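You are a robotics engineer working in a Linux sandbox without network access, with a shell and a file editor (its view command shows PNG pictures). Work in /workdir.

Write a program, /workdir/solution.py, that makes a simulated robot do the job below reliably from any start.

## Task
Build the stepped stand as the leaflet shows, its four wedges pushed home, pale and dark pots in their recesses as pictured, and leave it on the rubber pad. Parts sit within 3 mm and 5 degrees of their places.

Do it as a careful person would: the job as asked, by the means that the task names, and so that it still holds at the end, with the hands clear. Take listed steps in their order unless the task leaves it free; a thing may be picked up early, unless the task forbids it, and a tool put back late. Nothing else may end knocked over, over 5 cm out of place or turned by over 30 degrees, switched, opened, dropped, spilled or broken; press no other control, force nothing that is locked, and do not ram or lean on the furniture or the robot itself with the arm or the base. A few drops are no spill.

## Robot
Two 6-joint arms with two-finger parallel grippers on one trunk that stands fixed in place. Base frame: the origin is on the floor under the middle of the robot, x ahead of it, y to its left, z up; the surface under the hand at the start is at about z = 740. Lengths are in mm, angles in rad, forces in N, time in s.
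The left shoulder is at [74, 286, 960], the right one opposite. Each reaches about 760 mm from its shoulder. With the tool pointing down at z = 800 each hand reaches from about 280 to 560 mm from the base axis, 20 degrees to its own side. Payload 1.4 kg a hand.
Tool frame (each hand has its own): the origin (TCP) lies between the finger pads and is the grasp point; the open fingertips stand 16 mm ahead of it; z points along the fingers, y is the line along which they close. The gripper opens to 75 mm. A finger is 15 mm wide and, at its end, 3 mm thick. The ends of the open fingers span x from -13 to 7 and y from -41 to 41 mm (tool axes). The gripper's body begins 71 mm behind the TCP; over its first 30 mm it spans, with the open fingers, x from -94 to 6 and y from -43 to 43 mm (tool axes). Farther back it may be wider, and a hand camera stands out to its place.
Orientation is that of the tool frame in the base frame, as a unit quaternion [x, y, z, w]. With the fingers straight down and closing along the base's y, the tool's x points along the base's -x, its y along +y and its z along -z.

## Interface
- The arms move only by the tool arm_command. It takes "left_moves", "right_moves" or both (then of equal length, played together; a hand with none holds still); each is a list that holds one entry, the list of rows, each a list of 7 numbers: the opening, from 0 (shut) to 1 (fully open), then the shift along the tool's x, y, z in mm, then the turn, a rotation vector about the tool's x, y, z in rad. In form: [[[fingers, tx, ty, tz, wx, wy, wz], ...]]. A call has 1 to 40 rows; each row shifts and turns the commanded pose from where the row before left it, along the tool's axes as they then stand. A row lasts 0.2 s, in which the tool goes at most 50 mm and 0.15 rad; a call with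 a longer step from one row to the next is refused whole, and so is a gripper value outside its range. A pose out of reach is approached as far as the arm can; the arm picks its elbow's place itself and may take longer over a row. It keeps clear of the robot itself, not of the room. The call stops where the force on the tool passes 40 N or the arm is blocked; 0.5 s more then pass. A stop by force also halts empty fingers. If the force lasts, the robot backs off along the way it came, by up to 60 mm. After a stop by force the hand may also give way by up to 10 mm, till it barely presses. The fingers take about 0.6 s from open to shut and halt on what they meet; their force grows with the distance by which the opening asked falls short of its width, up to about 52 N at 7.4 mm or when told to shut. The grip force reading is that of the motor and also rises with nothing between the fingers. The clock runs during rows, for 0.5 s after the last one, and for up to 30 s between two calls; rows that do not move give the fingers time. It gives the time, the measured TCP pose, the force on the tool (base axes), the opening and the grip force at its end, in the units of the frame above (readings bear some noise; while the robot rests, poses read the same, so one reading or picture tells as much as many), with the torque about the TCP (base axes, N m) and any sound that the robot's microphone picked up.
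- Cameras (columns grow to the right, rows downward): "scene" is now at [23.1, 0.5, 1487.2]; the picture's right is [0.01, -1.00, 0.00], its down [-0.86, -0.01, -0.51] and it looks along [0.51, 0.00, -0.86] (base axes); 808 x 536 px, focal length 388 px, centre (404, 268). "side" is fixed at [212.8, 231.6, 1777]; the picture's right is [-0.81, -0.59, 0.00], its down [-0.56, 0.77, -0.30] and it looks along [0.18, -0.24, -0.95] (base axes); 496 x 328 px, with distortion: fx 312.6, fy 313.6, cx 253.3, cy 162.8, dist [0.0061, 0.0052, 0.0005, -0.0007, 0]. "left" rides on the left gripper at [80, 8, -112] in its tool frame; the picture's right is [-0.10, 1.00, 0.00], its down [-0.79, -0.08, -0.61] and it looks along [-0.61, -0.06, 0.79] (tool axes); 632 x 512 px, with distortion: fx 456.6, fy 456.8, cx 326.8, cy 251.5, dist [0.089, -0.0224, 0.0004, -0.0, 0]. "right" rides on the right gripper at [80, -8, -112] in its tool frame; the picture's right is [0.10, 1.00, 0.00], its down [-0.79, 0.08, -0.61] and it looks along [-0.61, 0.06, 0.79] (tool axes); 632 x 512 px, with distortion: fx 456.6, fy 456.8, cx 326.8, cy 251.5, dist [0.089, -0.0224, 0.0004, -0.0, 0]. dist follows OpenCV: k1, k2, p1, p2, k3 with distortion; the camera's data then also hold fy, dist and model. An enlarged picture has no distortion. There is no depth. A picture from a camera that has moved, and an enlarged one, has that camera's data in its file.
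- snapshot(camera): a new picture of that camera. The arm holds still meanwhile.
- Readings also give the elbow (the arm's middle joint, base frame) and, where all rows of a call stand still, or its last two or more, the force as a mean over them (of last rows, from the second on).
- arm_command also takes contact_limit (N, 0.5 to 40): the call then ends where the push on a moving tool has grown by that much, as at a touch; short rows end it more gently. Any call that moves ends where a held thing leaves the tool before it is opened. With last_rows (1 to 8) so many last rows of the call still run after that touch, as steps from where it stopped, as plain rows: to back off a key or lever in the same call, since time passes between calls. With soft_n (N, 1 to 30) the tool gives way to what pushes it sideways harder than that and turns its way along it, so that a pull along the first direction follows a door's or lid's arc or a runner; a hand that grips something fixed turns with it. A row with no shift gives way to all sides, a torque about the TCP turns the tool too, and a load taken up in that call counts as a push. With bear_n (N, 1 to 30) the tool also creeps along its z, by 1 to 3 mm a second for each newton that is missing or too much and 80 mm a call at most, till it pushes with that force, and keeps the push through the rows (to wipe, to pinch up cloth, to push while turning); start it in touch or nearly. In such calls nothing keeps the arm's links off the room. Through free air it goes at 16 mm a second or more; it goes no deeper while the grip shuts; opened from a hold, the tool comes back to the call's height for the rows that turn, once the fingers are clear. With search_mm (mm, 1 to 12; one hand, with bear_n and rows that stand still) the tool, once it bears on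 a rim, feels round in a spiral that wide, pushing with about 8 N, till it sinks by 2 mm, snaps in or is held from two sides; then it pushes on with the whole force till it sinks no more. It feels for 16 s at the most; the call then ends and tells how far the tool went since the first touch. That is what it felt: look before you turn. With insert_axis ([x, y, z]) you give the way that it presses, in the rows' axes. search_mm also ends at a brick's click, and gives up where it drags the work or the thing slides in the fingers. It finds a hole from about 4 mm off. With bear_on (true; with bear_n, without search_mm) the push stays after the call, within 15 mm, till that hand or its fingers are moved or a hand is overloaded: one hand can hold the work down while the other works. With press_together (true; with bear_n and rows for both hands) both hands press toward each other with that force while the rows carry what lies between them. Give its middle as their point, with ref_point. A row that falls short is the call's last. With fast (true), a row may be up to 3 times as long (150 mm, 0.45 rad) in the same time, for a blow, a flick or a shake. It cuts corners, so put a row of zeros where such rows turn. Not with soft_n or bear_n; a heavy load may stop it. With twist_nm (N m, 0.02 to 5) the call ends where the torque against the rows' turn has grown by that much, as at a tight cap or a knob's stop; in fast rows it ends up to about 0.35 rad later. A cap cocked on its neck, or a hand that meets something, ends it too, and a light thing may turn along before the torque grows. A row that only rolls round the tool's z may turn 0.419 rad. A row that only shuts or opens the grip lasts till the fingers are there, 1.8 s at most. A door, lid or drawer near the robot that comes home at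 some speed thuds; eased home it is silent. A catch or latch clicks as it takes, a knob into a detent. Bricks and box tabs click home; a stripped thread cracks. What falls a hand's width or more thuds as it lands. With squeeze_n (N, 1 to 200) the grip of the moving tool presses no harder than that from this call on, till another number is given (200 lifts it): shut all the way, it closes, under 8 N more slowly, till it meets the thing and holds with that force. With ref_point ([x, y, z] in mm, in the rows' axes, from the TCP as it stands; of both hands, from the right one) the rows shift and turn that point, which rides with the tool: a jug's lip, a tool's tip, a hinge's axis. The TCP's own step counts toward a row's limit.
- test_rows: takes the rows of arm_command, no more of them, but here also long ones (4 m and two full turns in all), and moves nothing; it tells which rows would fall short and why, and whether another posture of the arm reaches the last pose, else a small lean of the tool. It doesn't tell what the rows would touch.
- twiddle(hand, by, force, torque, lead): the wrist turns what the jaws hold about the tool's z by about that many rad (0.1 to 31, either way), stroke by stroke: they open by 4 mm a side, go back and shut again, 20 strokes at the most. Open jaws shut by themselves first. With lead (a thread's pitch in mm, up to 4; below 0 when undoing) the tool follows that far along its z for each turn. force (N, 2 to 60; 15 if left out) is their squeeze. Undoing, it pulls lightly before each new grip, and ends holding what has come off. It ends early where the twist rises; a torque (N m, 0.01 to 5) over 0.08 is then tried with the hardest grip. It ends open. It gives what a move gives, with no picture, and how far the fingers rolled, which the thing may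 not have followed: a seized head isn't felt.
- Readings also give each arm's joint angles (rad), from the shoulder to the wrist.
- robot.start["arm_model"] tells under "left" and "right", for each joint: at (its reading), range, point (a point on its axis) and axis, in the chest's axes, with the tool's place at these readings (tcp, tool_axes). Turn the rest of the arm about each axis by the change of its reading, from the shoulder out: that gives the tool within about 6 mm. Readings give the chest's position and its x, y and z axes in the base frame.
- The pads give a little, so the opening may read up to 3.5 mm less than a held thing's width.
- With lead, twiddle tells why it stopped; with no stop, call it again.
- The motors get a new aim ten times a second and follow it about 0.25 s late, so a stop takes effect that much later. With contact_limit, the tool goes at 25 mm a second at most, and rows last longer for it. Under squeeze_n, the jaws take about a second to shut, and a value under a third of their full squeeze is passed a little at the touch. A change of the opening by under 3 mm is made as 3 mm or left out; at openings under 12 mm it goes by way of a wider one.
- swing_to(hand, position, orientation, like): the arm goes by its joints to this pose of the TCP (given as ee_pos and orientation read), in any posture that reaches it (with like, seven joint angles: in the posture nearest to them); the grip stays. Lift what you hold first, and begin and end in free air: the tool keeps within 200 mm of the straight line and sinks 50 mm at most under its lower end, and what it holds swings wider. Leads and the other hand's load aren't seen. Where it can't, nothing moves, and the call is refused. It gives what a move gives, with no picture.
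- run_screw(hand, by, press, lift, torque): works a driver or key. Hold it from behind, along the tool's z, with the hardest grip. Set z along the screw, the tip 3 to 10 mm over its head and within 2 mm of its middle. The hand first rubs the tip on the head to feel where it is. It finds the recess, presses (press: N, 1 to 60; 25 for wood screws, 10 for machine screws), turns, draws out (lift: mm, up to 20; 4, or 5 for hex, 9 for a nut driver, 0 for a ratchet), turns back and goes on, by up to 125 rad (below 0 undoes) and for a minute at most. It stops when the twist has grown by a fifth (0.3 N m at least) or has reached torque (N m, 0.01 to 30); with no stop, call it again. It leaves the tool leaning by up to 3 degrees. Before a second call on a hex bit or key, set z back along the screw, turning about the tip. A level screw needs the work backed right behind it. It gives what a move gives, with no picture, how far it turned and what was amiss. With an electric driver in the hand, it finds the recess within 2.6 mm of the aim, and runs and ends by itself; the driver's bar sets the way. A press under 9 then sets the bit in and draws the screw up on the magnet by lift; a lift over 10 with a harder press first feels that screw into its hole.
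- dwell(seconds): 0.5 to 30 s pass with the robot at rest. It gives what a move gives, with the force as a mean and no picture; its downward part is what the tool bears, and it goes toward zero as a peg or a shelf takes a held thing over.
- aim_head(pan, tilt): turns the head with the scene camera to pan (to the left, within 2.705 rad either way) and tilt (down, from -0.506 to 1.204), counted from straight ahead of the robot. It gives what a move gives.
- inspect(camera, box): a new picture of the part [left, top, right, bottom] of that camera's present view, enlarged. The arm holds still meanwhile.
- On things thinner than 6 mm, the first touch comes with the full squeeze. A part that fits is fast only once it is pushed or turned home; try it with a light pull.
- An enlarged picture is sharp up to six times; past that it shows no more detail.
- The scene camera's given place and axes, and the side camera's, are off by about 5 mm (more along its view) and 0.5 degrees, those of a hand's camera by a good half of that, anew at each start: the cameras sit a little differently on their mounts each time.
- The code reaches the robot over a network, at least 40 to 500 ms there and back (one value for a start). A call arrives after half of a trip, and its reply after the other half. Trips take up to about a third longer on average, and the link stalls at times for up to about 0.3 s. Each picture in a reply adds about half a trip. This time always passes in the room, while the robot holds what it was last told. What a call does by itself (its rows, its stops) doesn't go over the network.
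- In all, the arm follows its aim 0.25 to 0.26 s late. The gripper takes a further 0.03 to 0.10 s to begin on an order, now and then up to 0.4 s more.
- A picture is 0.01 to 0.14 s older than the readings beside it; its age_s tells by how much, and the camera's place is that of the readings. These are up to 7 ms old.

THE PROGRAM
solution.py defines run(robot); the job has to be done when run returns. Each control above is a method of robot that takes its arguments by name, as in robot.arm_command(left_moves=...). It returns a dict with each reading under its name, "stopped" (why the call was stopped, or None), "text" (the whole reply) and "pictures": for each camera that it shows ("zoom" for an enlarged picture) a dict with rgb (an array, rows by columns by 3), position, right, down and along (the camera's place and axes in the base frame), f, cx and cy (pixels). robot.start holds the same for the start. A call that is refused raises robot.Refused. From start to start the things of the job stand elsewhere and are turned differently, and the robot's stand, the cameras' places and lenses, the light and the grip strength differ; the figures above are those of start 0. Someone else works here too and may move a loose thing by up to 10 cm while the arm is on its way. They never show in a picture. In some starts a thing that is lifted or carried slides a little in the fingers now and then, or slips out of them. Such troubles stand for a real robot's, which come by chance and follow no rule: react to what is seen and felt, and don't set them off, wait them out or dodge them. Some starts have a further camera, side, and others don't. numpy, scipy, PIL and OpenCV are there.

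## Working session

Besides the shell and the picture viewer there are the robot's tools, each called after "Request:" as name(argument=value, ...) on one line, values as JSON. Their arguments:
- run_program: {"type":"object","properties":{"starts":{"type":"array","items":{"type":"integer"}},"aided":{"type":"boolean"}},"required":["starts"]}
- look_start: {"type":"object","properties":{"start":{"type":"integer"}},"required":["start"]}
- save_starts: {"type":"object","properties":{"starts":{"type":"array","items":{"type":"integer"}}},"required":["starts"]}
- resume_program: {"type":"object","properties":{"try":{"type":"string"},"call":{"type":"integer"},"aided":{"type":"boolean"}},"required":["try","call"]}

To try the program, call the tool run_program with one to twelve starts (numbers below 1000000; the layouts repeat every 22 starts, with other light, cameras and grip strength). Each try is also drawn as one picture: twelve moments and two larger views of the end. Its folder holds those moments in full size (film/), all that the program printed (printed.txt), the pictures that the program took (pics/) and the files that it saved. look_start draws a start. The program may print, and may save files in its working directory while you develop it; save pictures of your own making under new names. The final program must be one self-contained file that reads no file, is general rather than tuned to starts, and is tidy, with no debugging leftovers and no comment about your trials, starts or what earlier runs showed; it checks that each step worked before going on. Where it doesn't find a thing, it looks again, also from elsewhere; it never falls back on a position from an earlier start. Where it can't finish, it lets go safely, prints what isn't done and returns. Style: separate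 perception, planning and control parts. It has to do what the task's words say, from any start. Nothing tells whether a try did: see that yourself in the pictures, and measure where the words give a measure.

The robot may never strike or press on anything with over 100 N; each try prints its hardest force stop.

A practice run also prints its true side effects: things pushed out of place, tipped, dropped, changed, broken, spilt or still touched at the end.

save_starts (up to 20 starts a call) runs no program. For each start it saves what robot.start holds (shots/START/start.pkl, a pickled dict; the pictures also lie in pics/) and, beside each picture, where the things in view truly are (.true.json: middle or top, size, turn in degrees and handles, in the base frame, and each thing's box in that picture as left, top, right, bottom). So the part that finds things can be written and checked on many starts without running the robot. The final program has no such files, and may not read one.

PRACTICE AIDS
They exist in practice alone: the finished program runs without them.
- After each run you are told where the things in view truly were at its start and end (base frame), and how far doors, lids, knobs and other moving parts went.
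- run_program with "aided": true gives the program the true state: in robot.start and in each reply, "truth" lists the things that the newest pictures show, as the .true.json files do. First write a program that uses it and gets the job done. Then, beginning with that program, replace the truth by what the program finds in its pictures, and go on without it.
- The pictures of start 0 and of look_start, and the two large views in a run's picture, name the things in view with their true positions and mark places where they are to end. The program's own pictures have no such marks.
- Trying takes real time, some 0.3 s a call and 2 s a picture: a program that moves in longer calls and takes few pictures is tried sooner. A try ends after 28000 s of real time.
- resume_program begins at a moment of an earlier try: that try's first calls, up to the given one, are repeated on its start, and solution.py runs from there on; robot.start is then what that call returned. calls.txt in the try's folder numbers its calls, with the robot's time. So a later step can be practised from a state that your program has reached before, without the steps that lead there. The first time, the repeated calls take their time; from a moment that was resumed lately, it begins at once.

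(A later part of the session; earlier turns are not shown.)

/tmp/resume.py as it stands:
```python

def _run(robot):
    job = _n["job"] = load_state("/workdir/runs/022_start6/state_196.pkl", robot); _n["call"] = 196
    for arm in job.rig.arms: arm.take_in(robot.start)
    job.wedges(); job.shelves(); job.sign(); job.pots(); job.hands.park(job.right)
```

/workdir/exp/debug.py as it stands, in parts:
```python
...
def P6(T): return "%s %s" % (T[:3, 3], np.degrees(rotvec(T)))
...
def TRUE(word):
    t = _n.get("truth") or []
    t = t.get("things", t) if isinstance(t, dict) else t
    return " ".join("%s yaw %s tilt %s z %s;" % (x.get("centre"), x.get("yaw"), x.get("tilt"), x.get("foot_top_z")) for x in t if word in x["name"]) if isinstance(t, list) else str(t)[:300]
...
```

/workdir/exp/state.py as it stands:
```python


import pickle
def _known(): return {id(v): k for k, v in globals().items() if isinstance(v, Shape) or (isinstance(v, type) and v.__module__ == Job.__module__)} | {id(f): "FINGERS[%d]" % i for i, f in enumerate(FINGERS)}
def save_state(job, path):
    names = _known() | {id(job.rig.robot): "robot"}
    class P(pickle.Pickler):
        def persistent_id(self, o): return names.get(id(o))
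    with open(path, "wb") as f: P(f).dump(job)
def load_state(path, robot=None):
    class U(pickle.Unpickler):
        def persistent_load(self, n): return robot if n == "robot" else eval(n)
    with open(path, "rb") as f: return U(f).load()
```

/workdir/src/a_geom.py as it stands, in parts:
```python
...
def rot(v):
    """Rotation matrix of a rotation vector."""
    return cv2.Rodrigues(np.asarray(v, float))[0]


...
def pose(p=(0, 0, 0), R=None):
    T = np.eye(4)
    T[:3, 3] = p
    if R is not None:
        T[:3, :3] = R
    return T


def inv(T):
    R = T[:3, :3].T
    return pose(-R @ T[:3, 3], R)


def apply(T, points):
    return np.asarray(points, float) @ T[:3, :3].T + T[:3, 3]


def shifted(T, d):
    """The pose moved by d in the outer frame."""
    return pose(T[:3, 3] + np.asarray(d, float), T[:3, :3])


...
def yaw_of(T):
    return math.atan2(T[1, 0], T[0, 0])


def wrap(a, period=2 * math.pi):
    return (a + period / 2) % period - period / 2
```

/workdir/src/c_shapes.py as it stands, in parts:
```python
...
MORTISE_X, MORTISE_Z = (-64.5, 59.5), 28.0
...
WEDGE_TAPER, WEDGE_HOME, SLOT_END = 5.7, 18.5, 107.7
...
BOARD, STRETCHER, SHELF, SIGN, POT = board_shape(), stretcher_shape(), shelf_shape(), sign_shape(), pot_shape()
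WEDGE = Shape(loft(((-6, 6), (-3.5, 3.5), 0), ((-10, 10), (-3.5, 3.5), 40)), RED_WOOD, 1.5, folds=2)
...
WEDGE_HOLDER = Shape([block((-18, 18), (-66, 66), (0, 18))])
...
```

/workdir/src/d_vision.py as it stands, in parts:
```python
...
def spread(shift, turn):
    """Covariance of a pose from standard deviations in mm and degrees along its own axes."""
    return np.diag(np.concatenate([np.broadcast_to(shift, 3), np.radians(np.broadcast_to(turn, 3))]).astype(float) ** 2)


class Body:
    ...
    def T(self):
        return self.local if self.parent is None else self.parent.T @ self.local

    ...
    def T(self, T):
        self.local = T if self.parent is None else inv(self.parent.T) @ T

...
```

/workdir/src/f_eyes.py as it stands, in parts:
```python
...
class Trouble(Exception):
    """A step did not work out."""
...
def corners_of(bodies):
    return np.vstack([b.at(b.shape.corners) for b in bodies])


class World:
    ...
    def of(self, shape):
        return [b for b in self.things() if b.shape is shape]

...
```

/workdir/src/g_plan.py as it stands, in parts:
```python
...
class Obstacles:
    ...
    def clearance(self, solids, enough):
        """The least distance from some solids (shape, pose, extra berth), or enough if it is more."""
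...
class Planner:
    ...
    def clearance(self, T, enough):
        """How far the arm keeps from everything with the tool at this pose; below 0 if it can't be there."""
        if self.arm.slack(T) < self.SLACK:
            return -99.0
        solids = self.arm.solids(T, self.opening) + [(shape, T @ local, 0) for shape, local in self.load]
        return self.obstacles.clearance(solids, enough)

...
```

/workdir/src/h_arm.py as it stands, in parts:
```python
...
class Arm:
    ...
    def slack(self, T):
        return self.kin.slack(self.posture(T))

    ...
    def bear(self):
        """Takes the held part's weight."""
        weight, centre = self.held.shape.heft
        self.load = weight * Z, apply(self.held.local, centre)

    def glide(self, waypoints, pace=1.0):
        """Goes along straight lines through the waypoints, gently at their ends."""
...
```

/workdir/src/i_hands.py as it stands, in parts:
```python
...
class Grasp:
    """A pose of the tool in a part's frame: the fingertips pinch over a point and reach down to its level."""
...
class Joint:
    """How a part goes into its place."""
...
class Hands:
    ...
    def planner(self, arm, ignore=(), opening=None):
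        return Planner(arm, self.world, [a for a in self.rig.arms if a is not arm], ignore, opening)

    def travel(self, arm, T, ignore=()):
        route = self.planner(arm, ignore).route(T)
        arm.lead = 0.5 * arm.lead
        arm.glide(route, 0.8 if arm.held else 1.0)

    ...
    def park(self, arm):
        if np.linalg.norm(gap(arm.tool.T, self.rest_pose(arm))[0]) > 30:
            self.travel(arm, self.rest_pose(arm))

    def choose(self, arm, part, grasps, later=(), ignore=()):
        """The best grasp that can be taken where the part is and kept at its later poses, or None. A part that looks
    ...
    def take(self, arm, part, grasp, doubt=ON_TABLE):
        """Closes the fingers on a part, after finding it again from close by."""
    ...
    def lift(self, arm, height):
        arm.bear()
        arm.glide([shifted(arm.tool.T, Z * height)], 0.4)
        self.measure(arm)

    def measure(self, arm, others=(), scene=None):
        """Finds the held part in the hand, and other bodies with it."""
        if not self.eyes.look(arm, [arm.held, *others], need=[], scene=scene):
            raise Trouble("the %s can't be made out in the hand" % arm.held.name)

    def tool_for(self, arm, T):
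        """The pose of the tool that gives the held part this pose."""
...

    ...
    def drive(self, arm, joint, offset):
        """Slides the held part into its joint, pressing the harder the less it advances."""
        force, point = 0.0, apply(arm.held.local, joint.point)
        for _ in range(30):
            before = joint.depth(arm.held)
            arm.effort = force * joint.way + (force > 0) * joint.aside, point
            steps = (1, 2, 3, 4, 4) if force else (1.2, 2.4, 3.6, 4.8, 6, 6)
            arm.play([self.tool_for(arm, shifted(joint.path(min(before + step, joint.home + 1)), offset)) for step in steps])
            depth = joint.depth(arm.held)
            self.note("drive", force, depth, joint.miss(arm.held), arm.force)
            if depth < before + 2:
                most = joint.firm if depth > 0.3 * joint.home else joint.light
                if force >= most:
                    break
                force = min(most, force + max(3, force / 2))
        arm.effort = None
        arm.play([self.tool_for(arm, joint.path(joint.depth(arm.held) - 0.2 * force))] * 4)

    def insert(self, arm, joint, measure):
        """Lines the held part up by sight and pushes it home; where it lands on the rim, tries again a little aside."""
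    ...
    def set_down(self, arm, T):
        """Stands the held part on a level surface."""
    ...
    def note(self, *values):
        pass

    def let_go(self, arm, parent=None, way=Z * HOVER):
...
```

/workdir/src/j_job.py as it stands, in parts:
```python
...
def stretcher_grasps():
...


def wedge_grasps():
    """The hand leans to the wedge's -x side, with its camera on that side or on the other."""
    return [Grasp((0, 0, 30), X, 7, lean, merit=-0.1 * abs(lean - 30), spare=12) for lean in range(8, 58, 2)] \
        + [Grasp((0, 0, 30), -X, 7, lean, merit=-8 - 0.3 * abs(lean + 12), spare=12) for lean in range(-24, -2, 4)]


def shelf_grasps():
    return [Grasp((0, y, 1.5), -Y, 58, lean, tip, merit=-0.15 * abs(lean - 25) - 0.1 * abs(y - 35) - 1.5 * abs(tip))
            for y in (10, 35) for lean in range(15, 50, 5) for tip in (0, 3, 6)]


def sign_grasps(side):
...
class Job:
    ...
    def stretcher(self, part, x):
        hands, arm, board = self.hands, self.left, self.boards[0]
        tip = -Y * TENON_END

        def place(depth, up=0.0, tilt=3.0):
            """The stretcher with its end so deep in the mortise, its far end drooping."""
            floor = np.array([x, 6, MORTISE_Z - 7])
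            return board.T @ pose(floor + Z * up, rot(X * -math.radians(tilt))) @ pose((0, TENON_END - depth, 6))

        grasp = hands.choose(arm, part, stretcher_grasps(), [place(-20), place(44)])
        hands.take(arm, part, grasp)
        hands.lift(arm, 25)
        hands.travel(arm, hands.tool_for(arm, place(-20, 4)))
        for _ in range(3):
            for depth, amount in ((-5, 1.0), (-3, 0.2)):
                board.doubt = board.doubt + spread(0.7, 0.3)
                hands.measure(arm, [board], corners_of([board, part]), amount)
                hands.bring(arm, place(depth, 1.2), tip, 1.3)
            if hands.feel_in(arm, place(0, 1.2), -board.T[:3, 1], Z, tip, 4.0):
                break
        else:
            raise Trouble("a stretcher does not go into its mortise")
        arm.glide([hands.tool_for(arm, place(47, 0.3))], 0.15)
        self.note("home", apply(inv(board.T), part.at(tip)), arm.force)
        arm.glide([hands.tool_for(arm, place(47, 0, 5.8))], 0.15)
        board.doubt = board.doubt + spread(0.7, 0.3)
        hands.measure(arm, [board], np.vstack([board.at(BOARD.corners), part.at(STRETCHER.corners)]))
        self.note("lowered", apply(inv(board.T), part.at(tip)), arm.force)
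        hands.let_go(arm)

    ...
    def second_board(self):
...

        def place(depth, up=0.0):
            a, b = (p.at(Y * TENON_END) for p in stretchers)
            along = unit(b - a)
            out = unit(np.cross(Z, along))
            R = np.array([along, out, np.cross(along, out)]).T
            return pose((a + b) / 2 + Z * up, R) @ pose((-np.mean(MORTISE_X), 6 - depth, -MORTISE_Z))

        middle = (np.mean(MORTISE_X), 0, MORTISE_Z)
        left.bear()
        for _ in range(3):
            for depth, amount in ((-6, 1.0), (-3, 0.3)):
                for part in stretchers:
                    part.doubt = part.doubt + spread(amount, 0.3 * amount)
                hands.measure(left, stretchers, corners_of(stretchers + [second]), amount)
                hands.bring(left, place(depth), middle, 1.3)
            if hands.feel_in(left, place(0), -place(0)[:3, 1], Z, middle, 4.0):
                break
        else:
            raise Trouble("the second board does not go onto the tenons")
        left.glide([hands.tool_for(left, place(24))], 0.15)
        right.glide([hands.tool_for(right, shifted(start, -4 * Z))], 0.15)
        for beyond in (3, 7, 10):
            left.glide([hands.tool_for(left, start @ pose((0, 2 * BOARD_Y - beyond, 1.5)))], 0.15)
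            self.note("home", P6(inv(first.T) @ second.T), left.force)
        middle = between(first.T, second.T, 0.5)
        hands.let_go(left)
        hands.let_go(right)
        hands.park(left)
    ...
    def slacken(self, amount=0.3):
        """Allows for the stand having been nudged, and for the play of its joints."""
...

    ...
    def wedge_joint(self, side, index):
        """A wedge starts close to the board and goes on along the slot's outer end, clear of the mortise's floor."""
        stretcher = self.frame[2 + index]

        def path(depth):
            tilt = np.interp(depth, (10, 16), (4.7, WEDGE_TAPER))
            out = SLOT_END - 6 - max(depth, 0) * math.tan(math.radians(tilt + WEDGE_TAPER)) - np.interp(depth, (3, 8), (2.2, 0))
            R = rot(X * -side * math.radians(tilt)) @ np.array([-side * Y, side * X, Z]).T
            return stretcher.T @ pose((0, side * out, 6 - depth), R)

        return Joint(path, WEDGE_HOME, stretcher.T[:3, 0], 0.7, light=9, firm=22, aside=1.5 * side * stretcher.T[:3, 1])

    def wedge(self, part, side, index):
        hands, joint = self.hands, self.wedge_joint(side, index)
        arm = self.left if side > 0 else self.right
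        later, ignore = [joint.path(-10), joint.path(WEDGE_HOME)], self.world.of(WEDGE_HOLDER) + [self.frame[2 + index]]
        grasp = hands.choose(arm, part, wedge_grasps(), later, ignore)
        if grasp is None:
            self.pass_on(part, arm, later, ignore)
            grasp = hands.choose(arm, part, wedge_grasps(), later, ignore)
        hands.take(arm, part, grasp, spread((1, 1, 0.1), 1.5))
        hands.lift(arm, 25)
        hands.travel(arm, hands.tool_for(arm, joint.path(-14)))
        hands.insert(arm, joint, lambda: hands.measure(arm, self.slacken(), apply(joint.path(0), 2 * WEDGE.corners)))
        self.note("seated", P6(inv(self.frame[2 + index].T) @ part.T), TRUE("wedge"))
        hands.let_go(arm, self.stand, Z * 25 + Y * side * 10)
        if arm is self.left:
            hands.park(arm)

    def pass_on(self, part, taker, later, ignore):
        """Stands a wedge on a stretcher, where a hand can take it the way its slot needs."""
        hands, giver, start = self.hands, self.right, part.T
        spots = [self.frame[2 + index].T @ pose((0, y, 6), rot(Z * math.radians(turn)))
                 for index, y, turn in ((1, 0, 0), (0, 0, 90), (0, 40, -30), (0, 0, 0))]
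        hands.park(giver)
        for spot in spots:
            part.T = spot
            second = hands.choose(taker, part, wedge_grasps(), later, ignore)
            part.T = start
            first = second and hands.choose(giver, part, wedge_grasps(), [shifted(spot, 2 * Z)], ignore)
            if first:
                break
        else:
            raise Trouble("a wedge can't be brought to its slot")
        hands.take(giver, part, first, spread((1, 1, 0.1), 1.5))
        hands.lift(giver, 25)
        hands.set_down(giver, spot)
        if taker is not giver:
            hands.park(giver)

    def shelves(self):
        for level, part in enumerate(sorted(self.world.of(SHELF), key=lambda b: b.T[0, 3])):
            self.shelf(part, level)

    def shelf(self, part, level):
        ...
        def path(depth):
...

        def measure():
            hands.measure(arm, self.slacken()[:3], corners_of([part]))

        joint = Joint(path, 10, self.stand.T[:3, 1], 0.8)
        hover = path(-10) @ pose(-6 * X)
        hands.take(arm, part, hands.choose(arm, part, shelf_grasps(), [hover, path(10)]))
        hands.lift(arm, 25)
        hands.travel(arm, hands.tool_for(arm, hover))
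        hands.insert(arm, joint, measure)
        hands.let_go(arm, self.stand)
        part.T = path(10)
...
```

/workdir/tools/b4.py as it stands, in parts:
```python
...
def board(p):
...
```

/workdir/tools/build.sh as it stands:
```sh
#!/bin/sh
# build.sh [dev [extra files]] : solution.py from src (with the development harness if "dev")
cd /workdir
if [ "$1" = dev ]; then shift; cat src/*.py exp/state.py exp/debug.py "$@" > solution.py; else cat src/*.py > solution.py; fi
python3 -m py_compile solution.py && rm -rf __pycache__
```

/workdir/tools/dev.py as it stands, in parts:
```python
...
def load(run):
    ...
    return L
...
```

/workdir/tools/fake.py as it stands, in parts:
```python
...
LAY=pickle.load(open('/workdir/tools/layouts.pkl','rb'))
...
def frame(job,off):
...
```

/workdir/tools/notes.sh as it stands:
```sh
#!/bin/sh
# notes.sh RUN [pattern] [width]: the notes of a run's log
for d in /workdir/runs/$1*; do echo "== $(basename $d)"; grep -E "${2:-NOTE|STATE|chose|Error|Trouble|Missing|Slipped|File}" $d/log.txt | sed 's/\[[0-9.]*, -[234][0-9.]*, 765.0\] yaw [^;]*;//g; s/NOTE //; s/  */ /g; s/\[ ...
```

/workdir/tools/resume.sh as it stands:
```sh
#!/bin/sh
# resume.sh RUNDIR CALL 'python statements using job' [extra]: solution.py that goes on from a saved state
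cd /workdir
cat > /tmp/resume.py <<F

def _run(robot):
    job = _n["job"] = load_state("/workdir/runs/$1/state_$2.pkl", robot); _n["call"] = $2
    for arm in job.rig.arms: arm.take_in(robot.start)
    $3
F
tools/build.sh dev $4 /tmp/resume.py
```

View /workdir/start0/pics/000_scene.png

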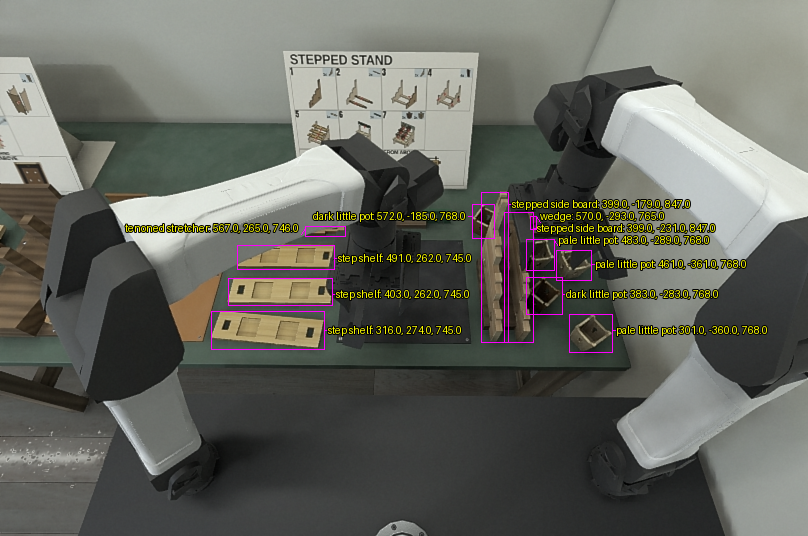

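```bash
cd /workdir && python3 - <<'E'
import re
p='src/j_job.py'; s=open(p).read()
old=s[s.index('        grasp = hands.choose(arm, part, stretcher_grasps(), [place(-20), place(44)])'):s.index('        arm.glide([hands.tool_for(arm, place(47, 0.3))], 0.15)')]
new='''        def measure():
            board.doubt, board.surprise = spread(0.3, 0.15), spread(1.5, 0.7)
            hands.measure(arm, [board], corners_of([board, part]))

        grasp = hands.choose(arm, part, stretcher_grasps(), [place(-20), place(44)])
        hands.take(arm, part, grasp)
        hands.lift(arm, 25)
        hands.travel(arm, hands.tool_for(arm, place(-20, 4)))
        hands.insert(arm, Joint(lambda depth: place(depth, 1.2), 16, Z, 1.1, tip, -board.T[:3, 1]), measure)
'''
s=s.replace(old,new)
old=s[s.index('        middle = (np.mean(MORTISE_X), 0, MORTISE_Z)'):s.index('        left.glide([hands.tool_for(left, place(24))], 0.15)')]
new='''        def measure():
            for part in stretchers:
                part.doubt, part.surprise = spread(0.3, 0.1), spread(1.5, 0.5)
            hands.measure(left, stretchers, corners_of(stretchers + [second]))

        left.bear()
        hands.insert(left, Joint(place, 14, Z, 1.1, (np.mean(MORTISE_X), 0, MORTISE_Z), -place(0)[:3, 1]), measure)
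'''
s=s.replace(old,new)
old=s[s.index('def wedge_grasps():'):s.index('def shelf_grasps():')]
new='''def wedge_grasps():
    """The hand leans to the wedge's -x side and has its camera there."""
    return [Grasp((0, 0, 30), X, 7, lean, merit=-0.1 * abs(lean - 30), spare=12) for lean in range(8, 58, 2)]


def blind_wedge_grasps():
    """The hand stands almost upright, with its camera on the wedge's +x side."""
    return [Grasp((0, 0, 30), -X, 7, lean, merit=-0.3 * abs(lean + 8), spare=12) for lean in range(-20, 0, 2)]


'''
s=s.replace(old,new)
old=s[s.index('    def wedge(self, part, side, index):'):s.index('    def shelves(self):')]
new='''    def wedge(self, part, side, index):
        hands, joint = self.hands, self.wedge_joint(side, index)
        arm = self.left if side > 0 else self.right
        later, ignore = [joint.path(-10), joint.path(WEDGE_HOME)], self.world.of(WEDGE_HOLDER) + [self.frame[2 + index]]
        grasps = blind_wedge_grasps() if (side, index) == (-1, 1) else wedge_grasps()
        grasp = hands.choose(arm, part, grasps, later, ignore)
        if grasp is None:
            self.pass_on(part, arm, grasps, later, ignore)
            grasp = hands.choose(arm, part, grasps, later, ignore)
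        hands.take(arm, part, grasp, spread((1, 1, 0.1), 1.5))
        hands.lift(arm, 25)
        hands.travel(arm, hands.tool_for(arm, joint.path(-14)))
        hands.insert(arm, joint, lambda: hands.measure(arm, self.slacken(), apply(joint.path(0), 2 * WEDGE.corners)))
        self.note("seated", P6(inv(self.frame[2 + index].T) @ part.T), TRUE("wedge"))
        hands.let_go(arm, self.stand, Z * 25 + Y * side * 10)
        if arm is self.left:
            hands.park(arm)

    def pass_on(self, part, taker, grasps, later, ignore):
        """Stands a wedge on a stretcher, where a hand can take it the way its slot needs."""
        hands, giver, start = self.hands, self.right, part.T
        spots = [self.frame[2 + index].T @ pose((0, y, 6), rot(Z * math.radians(turn)))
                 for index, y, turn in ((1, 0, 0), (0, 0, 90), (0, 40, -30), (0, 0, 0))]
        hands.park(giver)
        for spot in spots[taker is giver:]:
            part.T = spot
            second = hands.choose(taker, part, grasps, later, ignore)
            part.T = start
            first = second and hands.choose(giver, part, wedge_grasps(), [shifted(spot, 2 * Z)], ignore)
            if first:
                break
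        else:
            raise Trouble("a wedge can't be brought to its slot")
        hands.take(giver, part, first, spread((1, 1, 0.1), 1.5))
        hands.lift(giver, 25)
        hands.set_down(giver, spot)
        if taker is not giver:
            hands.park(giver)

'''
s=s.replace(old,new)
s=s.replace("light=9, firm=22, aside","light=9, firm=13, aside")
open(p,'w').write(s)
p='src/i_hands.py'; s=open(p).read()
s=s.replace('''                most = joint.firm if depth > 0.3 * joint.home else joint.light
''','''                short = depth - 0.2 * force < joint.home - 2
                most = joint.light if depth < 0.3 * joint.home else joint.firm * (2 if short else 1)
''')
open(p,'w').write(s)
E
tools/resume.sh 033_start6 324 'W=job.world.of(WEDGE); job.wedge(W[2],-1,1); job.wedge(W[3],1,1); job.shelves(); job.sign(); job.pots()'
```

```text
(no output)
```

Request:
resume_program(try="033_start6", call=324, aided=true)

```text
start 6: the program ran to its end; ended at 1044 s after 331 calls; force stops 0; side effects: none; picture: runs/034_start6/film.png
truly, at the start (base frame, mm): rubber pad top [365.0, 0.0, 744.0], turned -90.0 degrees; stepped side board middle [349.0, -179.0, 847.0], turned 0.0 degrees; stepped side board middle [349.0, -231.0, 847.0], turned 0.0 degrees; tenoned stretcher middle [522.0, 248.0, 746.0], turned -87.0 degrees; tenoned stretcher middle [577.0, 299.0, 746.0], turned -91.0 degrees; wedge middle [520.0, -259.0, 765.0], turned 0.0 degrees; wedge middle [520.0, -293.0, 765.0], turned 0.0 degrees; wedge middle [520.0, -327.0, 765.0], turned 0.0 degrees; wedge middle [520.0, -361.0, 765.0], turned 0.0 degrees; step shelf middle [246.0, 261.0, 745.0], turned -91.0 degrees; pale little pot middle [549.0, -188.0, 768.0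], turned -72.0 degrees; dark little pot middle [262.0, -300.0, 768.0], turned 67.0 degrees; step shelf middle [353.0, 260.0, 745.0], turned -91.0 degrees; dark little pot middle [613.0, -289.0, 768.0], turned 17.0 degrees; pale little pot middle [358.0, -325.0, 768.0], turned -67.0 degrees; step shelf middle [442.0, 291.0, 745.0], turned -96.0 degrees
truly, at the end (base frame, mm): rubber pad top [365.0, 0.0, 744.0], turned -90.0 degrees; stepped side board middle [357.0, -100.0, 847.0], turned 0.0 degrees; stepped side board middle [356.0, 71.0, 847.0], turned 0.0 degrees; tenoned stretcher middle [416.0, -15.0, 772.0], turned -90.0 degrees; tenoned stretcher middle [292.0, -15.0, 772.0], turned -90.0 degrees; wedge middle [292.0, -115.0, 777.0], turned 90.0 degrees; wedge middle [292.0, 85.0, 779.0], turned -89.0 degrees; wedge middle [416.0, -114.0, 778.0], turned -90.0 degrees; wedge middle [416.0, 85.0, 778.0], turned -89.0 degrees; step shelf middle [281.0, -15.0, 807.0], turned -89.0 degrees; pale little pot middle [549.0, -188.0, 768.0], turned -72.0 degrees; dark little pot middle [262.0, -300.0, 768.0], turned 67.0 degrees; step shelf middle [343.0, -15.0, 839.0], turned -89.0 degrees; dark little pot middle [613.0, -289.0, 768.0], turned 17.0 degrees; pale little pot middle [281.0, 25.0, 835.0], turned -89.0 degrees; step shelf middle [406.0, -14.0, 871.0], turned 91.0 degrees
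AttributeError: 'NoneType' object has no attribute 'opening'
```

```bash
cd /workdir && tools/notes.sh 034 | grep -v 'drive ' | cut -c1-170
```

```text
== 034_start6
[324 0s] STATE wedge 324
[324 0s] chose (array([0., 0., 30.]), 'lean 2', 'merit -1.8') 0.0s
[347 547s] line [2.1 -0.9 0. ] -2.58
[350 551s] line [0.9 -0.1 0. ] -2.07
[353 554s] line [-0.5 -1. 0. ] -0.38
[360 564s] driven -0.50 [293.0, -115.0, 777.0] yaw 90.0 tilt 5 z [756.0, 798.0]; [290.0, 85.0, 779.0] yaw -89.0 tilt 4 z [759.0, 800.0]; [416.0, -115.
[365 571s] line [1.2 0.1 0. ] -2.38
[368 575s] line [0.5 -0.3 0. ] -2.74
[371 579s] line [0.1 -0.1 0. ] -0.93
[384 599s] driven 19.92 [292.0, -115.0, 777.0] yaw 90.0 tilt 5 z [756.0, 798.0]; [291.0, 84.0, 779.0] yaw -89.0 tilt 4 z [759.0, 800.0]; [417.0, -115.
[384 599s] seated [0.1 -98.1 -13.9] [3.6 -3.9 90.3] [292.0, -115.0, 777.0] yaw 90.0 tilt 5 z [756.0, 798.0]; [291.0, 84.0, 779.0] yaw -89.0 tilt 4 z [
[387 604s] STATE wedge 387
[387 604s] chose None 0.0s
[388 609s] chose (array([0., 0., 30.]), 'lean 56', 'merit -2.6') 0.0s
[388 609s] chose (array([0., 0., 30.]), 'lean 30', 'merit -0.0') 0.0s
[413 654s] chose (array([0., 0., 30.]), 'lean 56', 'merit -2.6') 0.0s
[433 689s] line [-0.2 -1.3 0. ] -2.23
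[436 693s] line [-0.7 -1.2 0. ] -0.61
[439 697s] line [0.4 -0.5 0. ] -2.38
[452 717s] driven 19.50 [292.0, -115.0, 777.0] yaw 90.0 tilt 5 z [756.0, 798.0]; [292.0, 85.0, 779.0] yaw -89.0 tilt 5 z [758.0, 800.0]; [417.0, -114.
[452 717s] seated [-0. 97.5 -13.5] [-5.5 -4.1 -89.4] [292.0, -115.0, 777.0] yaw 90.0 tilt 5 z [756.0, 798.0]; [292.0, 85.0, 779.0] yaw -89.0 tilt 5 z 
[456 728s] STATE shelves 456
[456 728s] STATE shelf 456
[456 728s] chose (array([0. , 35. , 1.5]), 'lean 20', 'merit -0.8') 0.0s
[478 761s] line [1.1 -0.4 0. ] -0.69
[481 764s] line [-1. -0.9 0. ] -2.03
[484 768s] line [0.3 -0.8 0. ] -2.38
[487 772s] line [1.1 1.5 0. ] -0.80
[490 776s] line [1. -0.9 0. ] -1.42
[493 779s] line [-2.5 -0.3 -0. ] 0.06
[500 789s] driven 10.08 [282.0, -15.0, 807.0] yaw -89.0 tilt 0 z [802.0, 812.0]; [353.0, 260.0, 745.0] yaw -91.0 tilt 0 z [740.0, 750.0]; [442.0, 291.
[505 795s] shelf True [-0.2 -0.1 -0.4] [-0.1 -0.5 0.1] [281.0, -15.0, 807.0] yaw -89.0 tilt 0 z [802.0, 812.0]; [353.0, 260.0, 745.0] yaw -91.0 tilt 0
[505 795s] STATE shelf 505
[505 795s] chose (array([0. , 35. , 1.5]), 'lean 25', 'merit -0.0') 0.0s
[524 825s] line [-0. 0.2 0. ] -1.87
[532 838s] driven 10.06 [281.0, -15.0, 807.0] yaw -89.0 tilt 0 z [802.0, 812.0]; [343.0, -15.0, 839.0] yaw -89.0 tilt 0 z [834.0, 845.0]; [442.0, 291.
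[537 844s] shelf True [-0.2 0.2 -0.7] [-0.4 -0.3 -0.1] [281.0, -15.0, 807.0] yaw -89.0 tilt 0 z [802.0, 812.0]; [343.0, -14.0, 839.0] yaw -89.0 tilt 0
[537 844s] STATE shelf 537
[537 844s] chose (array([0. , 35. , 1.5]), 'lean 20', 'merit -0.8') 0.0s
[560 895s] line [0.8 -1.4 0. ] -0.54
[563 899s] line [0. -4. 0.] -0.50
[566 904s] line [-1.3 -0.3 -0. ] 1.02
[573 914s] driven 10.44 [281.0, -15.0, 807.0] yaw -89.0 tilt 0 z [802.0, 812.0]; [343.0, -15.0, 839.0] yaw -89.0 tilt 0 z [834.0, 844.0]; [406.0, -14.
[578 920s] shelf True [0.3 0.5 -0.6] [-0.3 -0.3 0. ] [281.0, -15.0, 807.0] yaw -89.0 tilt 0 z [802.0, 812.0]; [343.0, -14.0, 839.0] yaw -89.0 tilt 0 z
[578 920s] STATE sign 578
[579 928s] chose (array([0., 20., 27.]), 'lean 45', 'merit -2.2') 0.1s
[604 966s] line [-0.3 0.1 -0. ] 0.52
[611 977s] driven 18.73 
[617 983s] line [-0.3 -0.5 0. ] -1.18
[624 993s] driven 9.04 
[629 999s] sign True [0. -0.5 0. ] [-0.1 -0.7 0.2] 
[630 1006s] STATE pots 630
[631 1006s] shades 3.92 3.98 4.03 4.29 4.38 4.51
[631 1006s] STATE pot 631
[631 1006s] chose (array([0., 0., 34.]), 'lean 25', 'merit -0.0') 0.0s
[646 1031s] line [-0.1 0.4 0. ] -1.66
[651 1039s] driven 4.27 [549.0, -188.0, 768.0] yaw -72.0 tilt 0 z [740.0, 795.0]; [262.0, -300.0, 768.0] yaw 67.0 tilt 0 z [740.0, 795.0]; [613.0, -28
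[651 1039s] lowered [0.1 -0.4 -0.3] [-0.1 -0.2 0.3] [-0.2 1.2 -0.1]
[655 1044s] pot True [0.3 -0.2 -0.9] [0. 0.5 0.2]
[655 1044s] STATE pot 655
[655 1044s] chose None 0.1s
 File "solution.py", line 1895, in run
 File "solution.py", line 1910, in _run
 File "solution.py", line 1762, in pots
 File "solution.py", line 1770, in pot
 File "solution.py", line 1299, in take
AttributeError: 'NoneType' object has no attribute 'opening'
```

View /workdir/runs/034_start6/film.png

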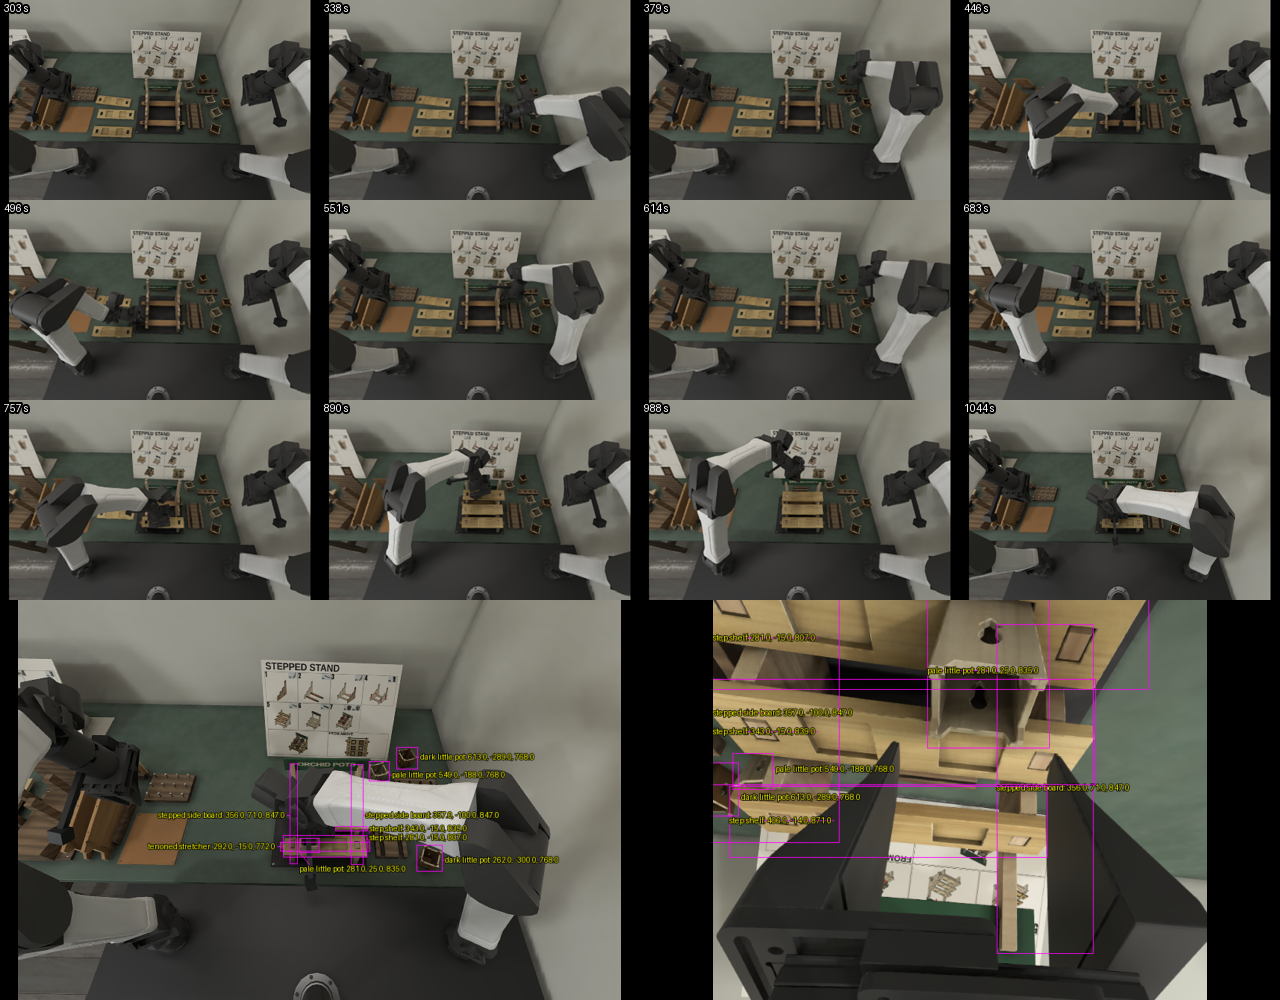

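```bash
cd /workdir && grep END runs/034_start6/log.txt | cut -c1-100; cat > tools/p1.py <<'E'
from dev import *
job=load_state('/workdir/runs/034_start6/state_655.pkl'); H=job.hands; w=job.world; arm=job.right
sh=sorted(w.of(SHELF),key=lambda b:b.T[2,3])
for part in w.of(POT):
    print(P6(part.T))
    if part.parent: continue
    for k,s in enumerate(POT.symmetries):
        row=[]
        for lean in range(5,55,10):
            g=Grasp((0,0,34),X,46,lean,spare=12); pl=H.planner(arm,[],g.opening)
            row.append('%5.1f/%.2f'%(min(pl.clearance(shifted(part.T@s@g.T,Z*u),5) for u in (3,45)),arm.slack(part.T@s@g.T)))
        print('   ',k,*row)
for lv in range(3):
  for side in (1,-1):
    for a in job.rig.arms:
        row=[]
        for lean in range(5,55,10):
            g=Grasp((0,0,34),X,46,lean,spare=12); pl=H.planner(a,[b for b in w.of(POT)],g.opening)
            T=sh[lv].T@pose((0,side*40,6))@g.T
            row.append('%5.1f/%.2f'%(pl.clearance(T,5),a.slack(T)))
        print(lv,side,a.side,*row)
E
cd tools && python3 p1.py
```

```text
[655 1044s] END pad [366.5   8.1 744. ] [0.  0.  0.2]
[655 1044s] END table [366.5   8.1 744. ] [0.  0.  0.2]
[655 1044s] END leaflet [630.5 -12.7 740. ] [ 0.   0.  -1.5]
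[655 1044s] END rack [ 352.3 -196.8  740. ] [-0.   0.   0.2]
[655 1044s] END sign holder [542.    8.8 740. ] [-0.  -0.   0.1]
[655 1044s] END wedge holder [ 523.2 -301.7  740. ] [-0.  -0.   0.1]
[655 1044s] END board [357.6  79.9 744.3] [-0.  -0.1  0.1]
[655 1044s] END board [358.7 -91.5 744.1] [-0.  -0.   0.1]
[655 1044s] END shelf [407.8  -5.6 865.6] [-0.2 -0.3  0.7]
[655 1044s] END shelf [282.8  -7.  801.6] [-0.  -0.5  0.9]
[655 1044s] END shelf [345.   -6.2 833.5] [-0.3 -0.4  0.6]
[655 1044s] END stretcher [293.   -6.9 771.8] [0.1 2.5 0.3]
[655 1044s] END stretcher [417.8  -6.1 772. ] [ 0.  -1.9  0.4]
[655 1044s] END sign [451.   -6.  917.3] [ 0.1 -0.7  0.6]
[655 1044s] END pot [ 446.1 -294.1  740. ] [ 0.  -0.   9.2]
[655 1044s] END pot [ 264.1 -291.7  740. ] [  0.   -0.  -22.4]
[655 1044s] END pot [ 615.5 -280.2  740. ] [ 0.  -0.  18.3]
[655 1044s] END pot [282.4  32.8 806.7] [0.  0.  1.1]
[655 1044s] END pot [ 429.4 -392.3  740. ] [-0.   0.   1.7]
[655 1044s] END pot [ 550.9 -179.2  740. ] [ 0.  -0.  18.8]
[655 1044s] END wedge [ 292.9 -105.2  756.4] [ 3.9 -5.7 90.5]
[655 1044s] END wedge [292.2  92.9 760.3] [ -0.2  -2.8 -91.3]
[655 1044s] END wedge [ 419.3 -105.7  757.9] [ 2.4 -5.1 90.7]
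[655 1044s] END wedge [417.4  91.1 758.9] [ -4.   -5.6 -89. ]
[ 446.1  -294.14  740.  ] [ 0.01 -0.    9.25]
    0   5.0/0.63   5.0/0.75   5.0/0.86   5.0/0.75   5.0/0.57
    1   5.0/0.29  -5.2/0.20 -21.5/0.10 -99.0/-0.01 -99.0/-0.15
    2 -99.0/-0.79 -99.0/-0.81 -99.0/-0.83 -99.0/-0.85 -99.0/-0.87
    3   5.0/0.67   5.0/0.69   5.0/0.68   5.0/0.59   2.9/0.48
[ 264.1  -291.67  740.  ] [  0.    -0.   -22.38]
    0   3.8/0.54 -16.2/0.38 -35.5/0.23 -55.7/0.09 -99.0/-0.05
    1   5.0/0.50   0.0/0.43 -15.3/0.38 -22.0/0.36 -22.1/0.29
    2 -99.0/-0.72 -99.0/-0.80 -99.0/-0.88 -99.0/-0.94 -99.0/-1.00
    3   5.0/0.32   5.0/0.16 -99.0/0.00 -99.0/-0.16 -99.0/-0.31
[ 615.49 -280.16  740.  ] [ 0.   -0.01 18.3 ]
    0 -99.0/-1.00 -99.0/-1.00   5.0/0.31   5.0/0.49   3.3/0.62
    1 -99.0/-1.00 -99.0/-1.00 -99.0/-1.00 -99.0/-1.00 -99.0/-1.00
    2 -99.0/-1.00 -99.0/-1.00 -99.0/-1.00 -99.0/-1.00 -99.0/-1.00
    3 -99.0/-1.00 -99.0/-1.00 -99.0/-1.00 -99.0/-1.00 -99.0/0.04
[282.43  32.82 806.74] [0.02 0.01 1.1 ]
[ 429.44 -392.28  740.  ] [-0.    0.    1.65]
    0 -16.9/0.64 -17.3/0.76 -17.6/0.86 -17.9/0.74 -18.2/0.57
    1 -19.6/0.16 -21.9/0.07 -99.0/-0.03 -99.0/-0.15 -99.0/-0.29
    2 -99.0/-0.66 -99.0/-0.69 -99.0/-0.73 -99.0/-0.76 -99.0/-0.80
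    3 -18.3/0.68 -18.1/0.71 -14.3/0.74  -0.7/0.74   5.0/0.65
[ 550.9 -179.2  740. ] [ 0.02 -0.01 18.76]
    0 -99.0/0.03   5.0/0.35   5.0/0.53   5.0/0.66   5.0/0.77
    1   5.0/0.25   5.0/0.22   5.0/0.17 -99.0/0.06 -99.0/-1.00
    2 -99.0/-0.86 -99.0/-0.87 -99.0/-1.00 -99.0/-1.00 -99.0/-1.00
    3   5.0/0.21   5.0/0.24   5.0/0.25   5.0/0.23   3.0/0.20
0 1 left  -6.7/0.65  -7.7/0.75  -7.9/0.81  -8.6/0.87  -8.4/0.83
0 1 right   5.0/0.55   5.0/0.63   5.0/0.70  -6.9/0.75 -29.3/0.81
0 -1 left  -7.6/0.49  -9.4/0.56  -7.0/0.63  -7.9/0.68  -7.6/0.73
0 -1 right   5.0/0.68   5.0/0.80   5.0/0.86  -6.9/0.82 -29.3/0.71
1 1 left -21.7/0.47 -19.6/0.61 -34.4/0.70  -4.5/0.77  -5.3/0.85
1 1 right   4.7/0.33   5.0/0.48   5.0/0.57   5.0/0.65   5.0/0.73
1 -1 left  -0.2/0.27  -0.0/0.41  -0.4/0.51  -5.5/0.59  -5.4/0.66
1 -1 right   5.0/0.48   5.0/0.65   5.0/0.74   5.0/0.82   5.0/0.88
2 1 left  -0.4/0.19 -26.3/0.42 -21.1/0.54 -19.9/0.64 -19.4/0.73
2 1 right -99.0/-1.00   5.0/0.24   5.0/0.39   5.0/0.51   5.0/0.61
2 -1 left -99.0/-1.00  -5.1/0.12  -6.0/0.31  -6.6/0.44  -6.8/0.55
2 -1 right  -0.3/0.23   5.0/0.46   5.0/0.58   5.0/0.68   5.0/0.78
```

```bash
cd /workdir && cat > tools/p2.py <<'E'
from fake import *
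for st in range(20):
    L=LAY[st]; p=L['p']
    print(st,np.round(p), ' '.join('(%d,%d,%d)'%(*(T[:2,3]-p),np.degrees(wrap(yaw_of(T),np.pi/2))) for _,T in L['po']))
E
cd tools && python3 p2.py; ls ../runs/034_start6/film ../shots/6 ../shots/6/pics; ls ../shots/*/pics/*side.png
```

```text
0 [415.   0.] (-114,-358,35) (-32,-282,40) (46,-361,14) (67,-289,5) (157,-186,-30) (223,-291,-4)
1 [415. -50.] (-84,-390,29) (10,-372,5) (172,-165,-45) (-119,-286,-14) (251,-289,35) (-108,-355,35)
2 [415. -50.] (-36,-331,-24) (-113,-337,-14) (56,-324,5) (-2,-414,5) (173,-165,-14) (254,-309,-45)
3 [ 315. -100.] (-36,-318,10) (68,-310,-30) (214,-207,29) (-110,-397,29) (65,-408,35) (217,-394,0)
4 [415.   0.] (-38,-360,-14) (166,-156,-30) (-128,-316,-35) (80,-376,-40) (295,-237,-35) (58,-289,-20)
5 [365. -50.] (-134,-294,-20) (22,-345,-30) (272,-262,-24) (-101,-412,-9) (151,-190,-30) (209,-334,-4)
6 [365.   0.] (-104,-300,-20) (-8,-325,24) (77,-303,10) (247,-289,20) (61,-400,0) (182,-187,20)
7 [415.   0.] (-108,-285,-14) (-96,-388,-14) (55,-346,24) (-26,-309,10) (242,-259,10) (155,-186,24)
8 [415.   0.] (-92,-297,-45) (14,-301,24) (-21,-382,14) (191,-165,14) (-98,-396,-4) (217,-301,-45)
9 [365. -50.] (-125,-291,5) (43,-384,24) (-33,-280,-9) (197,-202,35) (223,-307,0) (325,-340,0)
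10 [415. -50.] (-101,-325,-45) (70,-327,-20) (-18,-376,-14) (-107,-414,-9) (290,-265,40) (287,-369,-14)
11 [415.   0.] (62,-310,-4) (-14,-376,-24) (-120,-313,14) (191,-180,35) (-131,-396,40) (304,-378,-24)
12 [415. -50.] (-120,-349,-24) (-33,-322,5) (227,-184,-40) (59,-391,14) (286,-304,-40) (151,-411,-20)
13 [ 365. -100.] (-123,-301,-4) (0,-294,-40) (23,-372,0) (277,-343,5) (-93,-382,0) (146,-193,-35)
14 [ 415. -100.] (221,-187,-9) (73,-346,-9) (-41,-379,-9) (-15,-292,14) (-108,-301,-30) (182,-174,-24)
15 [315.   0.] (-83,-319,14) (-2,-352,-35) (77,-370,-4) (161,-156,-4) (247,-379,-30) (241,-283,35)
16 [415.   0.] (-15,-352,-45) (-119,-298,5) (74,-343,40) (-125,-384,-40) (272,-295,-14) (155,-196,-30)
17 [365. -50.] (-104,-291,-4) (302,-237,5) (-24,-402,40) (55,-361,14) (-110,-400,40) (157,-187,20)
18 [415.   0.] (-108,-333,-14) (-12,-330,-14) (65,-366,-14) (259,-273,14) (251,-399,10) (29,-343,-24)
19 [365. -50.] (175,-183,-9) (-104,-291,-20) (-18,-319,24) (289,-336,-45) (64,-375,5) (85,-288,29)
../runs/034_start6/film:
00_303s.png
01_338s.png
02_379s.png
03_446s.png
04_496s.png
05_551s.png
06_614s.png
07_683s.png
08_757s.png
09_890s.png
10_988s.png
11_1044s.png

../shots/6:
pics
start.pkl

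../shots/6/pics:
000_left.json
000_left.png
000_left.true.json
000_right.json
000_right.png
000_right.true.json
000_scene.json
000_scene.png
000_scene.true.json
000_side.json
000_side.png
000_side.true.json
../shots/0/pics/000_side.png
../shots/1/pics/000_side.png
../shots/10/pics/000_side.png
../shots/11/pics/000_side.png
../shots/12/pics/000_side.png
../shots/13/pics/000_side.png
../shots/14/pics/000_side.png
../shots/15/pics/000_side.png
../shots/16/pics/000_side.png
../shots/17/pics/000_side.png
../shots/18/pics/000_side.png
../shots/19/pics/000_side.png
../shots/2/pics/000_side.png
../shots/3/pics/000_side.png
../shots/4/pics/000_side.png
../shots/5/pics/000_side.png
../shots/6/pics/000_side.png
../shots/7/pics/000_side.png
../shots/8/pics/000_side.png
../shots/9/pics/000_side.png
```

```bash
cd /workdir && cat > tools/p3.py <<'E'
import json,cv2,numpy as np
ims=[]
for st in (1,14,18):
    seen={}
    for cam in ('scene','side','right'):
        t=json.load(open('/workdir/shots/%d/pics/000_%s.true.json'%(st,cam)))
        t=t['things'] if isinstance(t,dict) else t
        for x in t:
            if 'pot' in x['name']: seen[str(x['centre'])]=(x['name'][:4],x['yaw'],x.get('tilt'),x.get('foot_top_z'))
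    print(st,seen)
    im=cv2.imread('/workdir/shots/%d/pics/000_scene.png'%st)[150:400,440:690]
    ims.append(cv2.resize(im,None,fx=2,fy=2,interpolation=cv2.INTER_CUBIC))
cv2.imwrite('/tmp/a.png',np.hstack(ims))
E
python3 tools/p3.py
```

```text
1 {'[297.0, -336.0, 768.0]': ('pale', -102.0, 0, [740.0, 795.0]), '[330.0, -440.0, 768.0]': ('dark', -151.0, 0, [740.0, 795.0]), '[424.0, -422.0, 768.0]': ('dark', 95.0, 0, [740.0, 795.0]), '[587.0, -215.0, 768.0]': ('pale', -46.0, 0, [740.0, 795.0])}
14 {'[399.0, -393.0, 768.0]': ('pale', 107.0, 0, [740.0, 795.0]), '[307.0, -402.0, 768.0]': ('dark', 152.0, 0, [740.0, 795.0]), '[636.0, -288.0, 768.0]': ('dark', 171.0, 0, [740.0, 795.0]), '[373.0, -480.0, 768.0]': ('pale', -101.0, 0, [740.0, 795.0])}
18 {'[481.0, -366.0, 768.0]': ('pale', -106.0, 0, [740.0, 795.0]), '[307.0, -333.0, 768.0]': ('dark', 166.0, 0, [740.0, 795.0]), '[675.0, -273.0, 768.0]': ('dark', 105.0, 0, [740.0, 795.0]), '[667.0, -399.0, 768.0]': ('pale', -81.0, 0, [740.0, 795.0]), '[402.0, -330.0, 768.0]': ('pale', -106.0, 0, [740.0, 795.0])}
```

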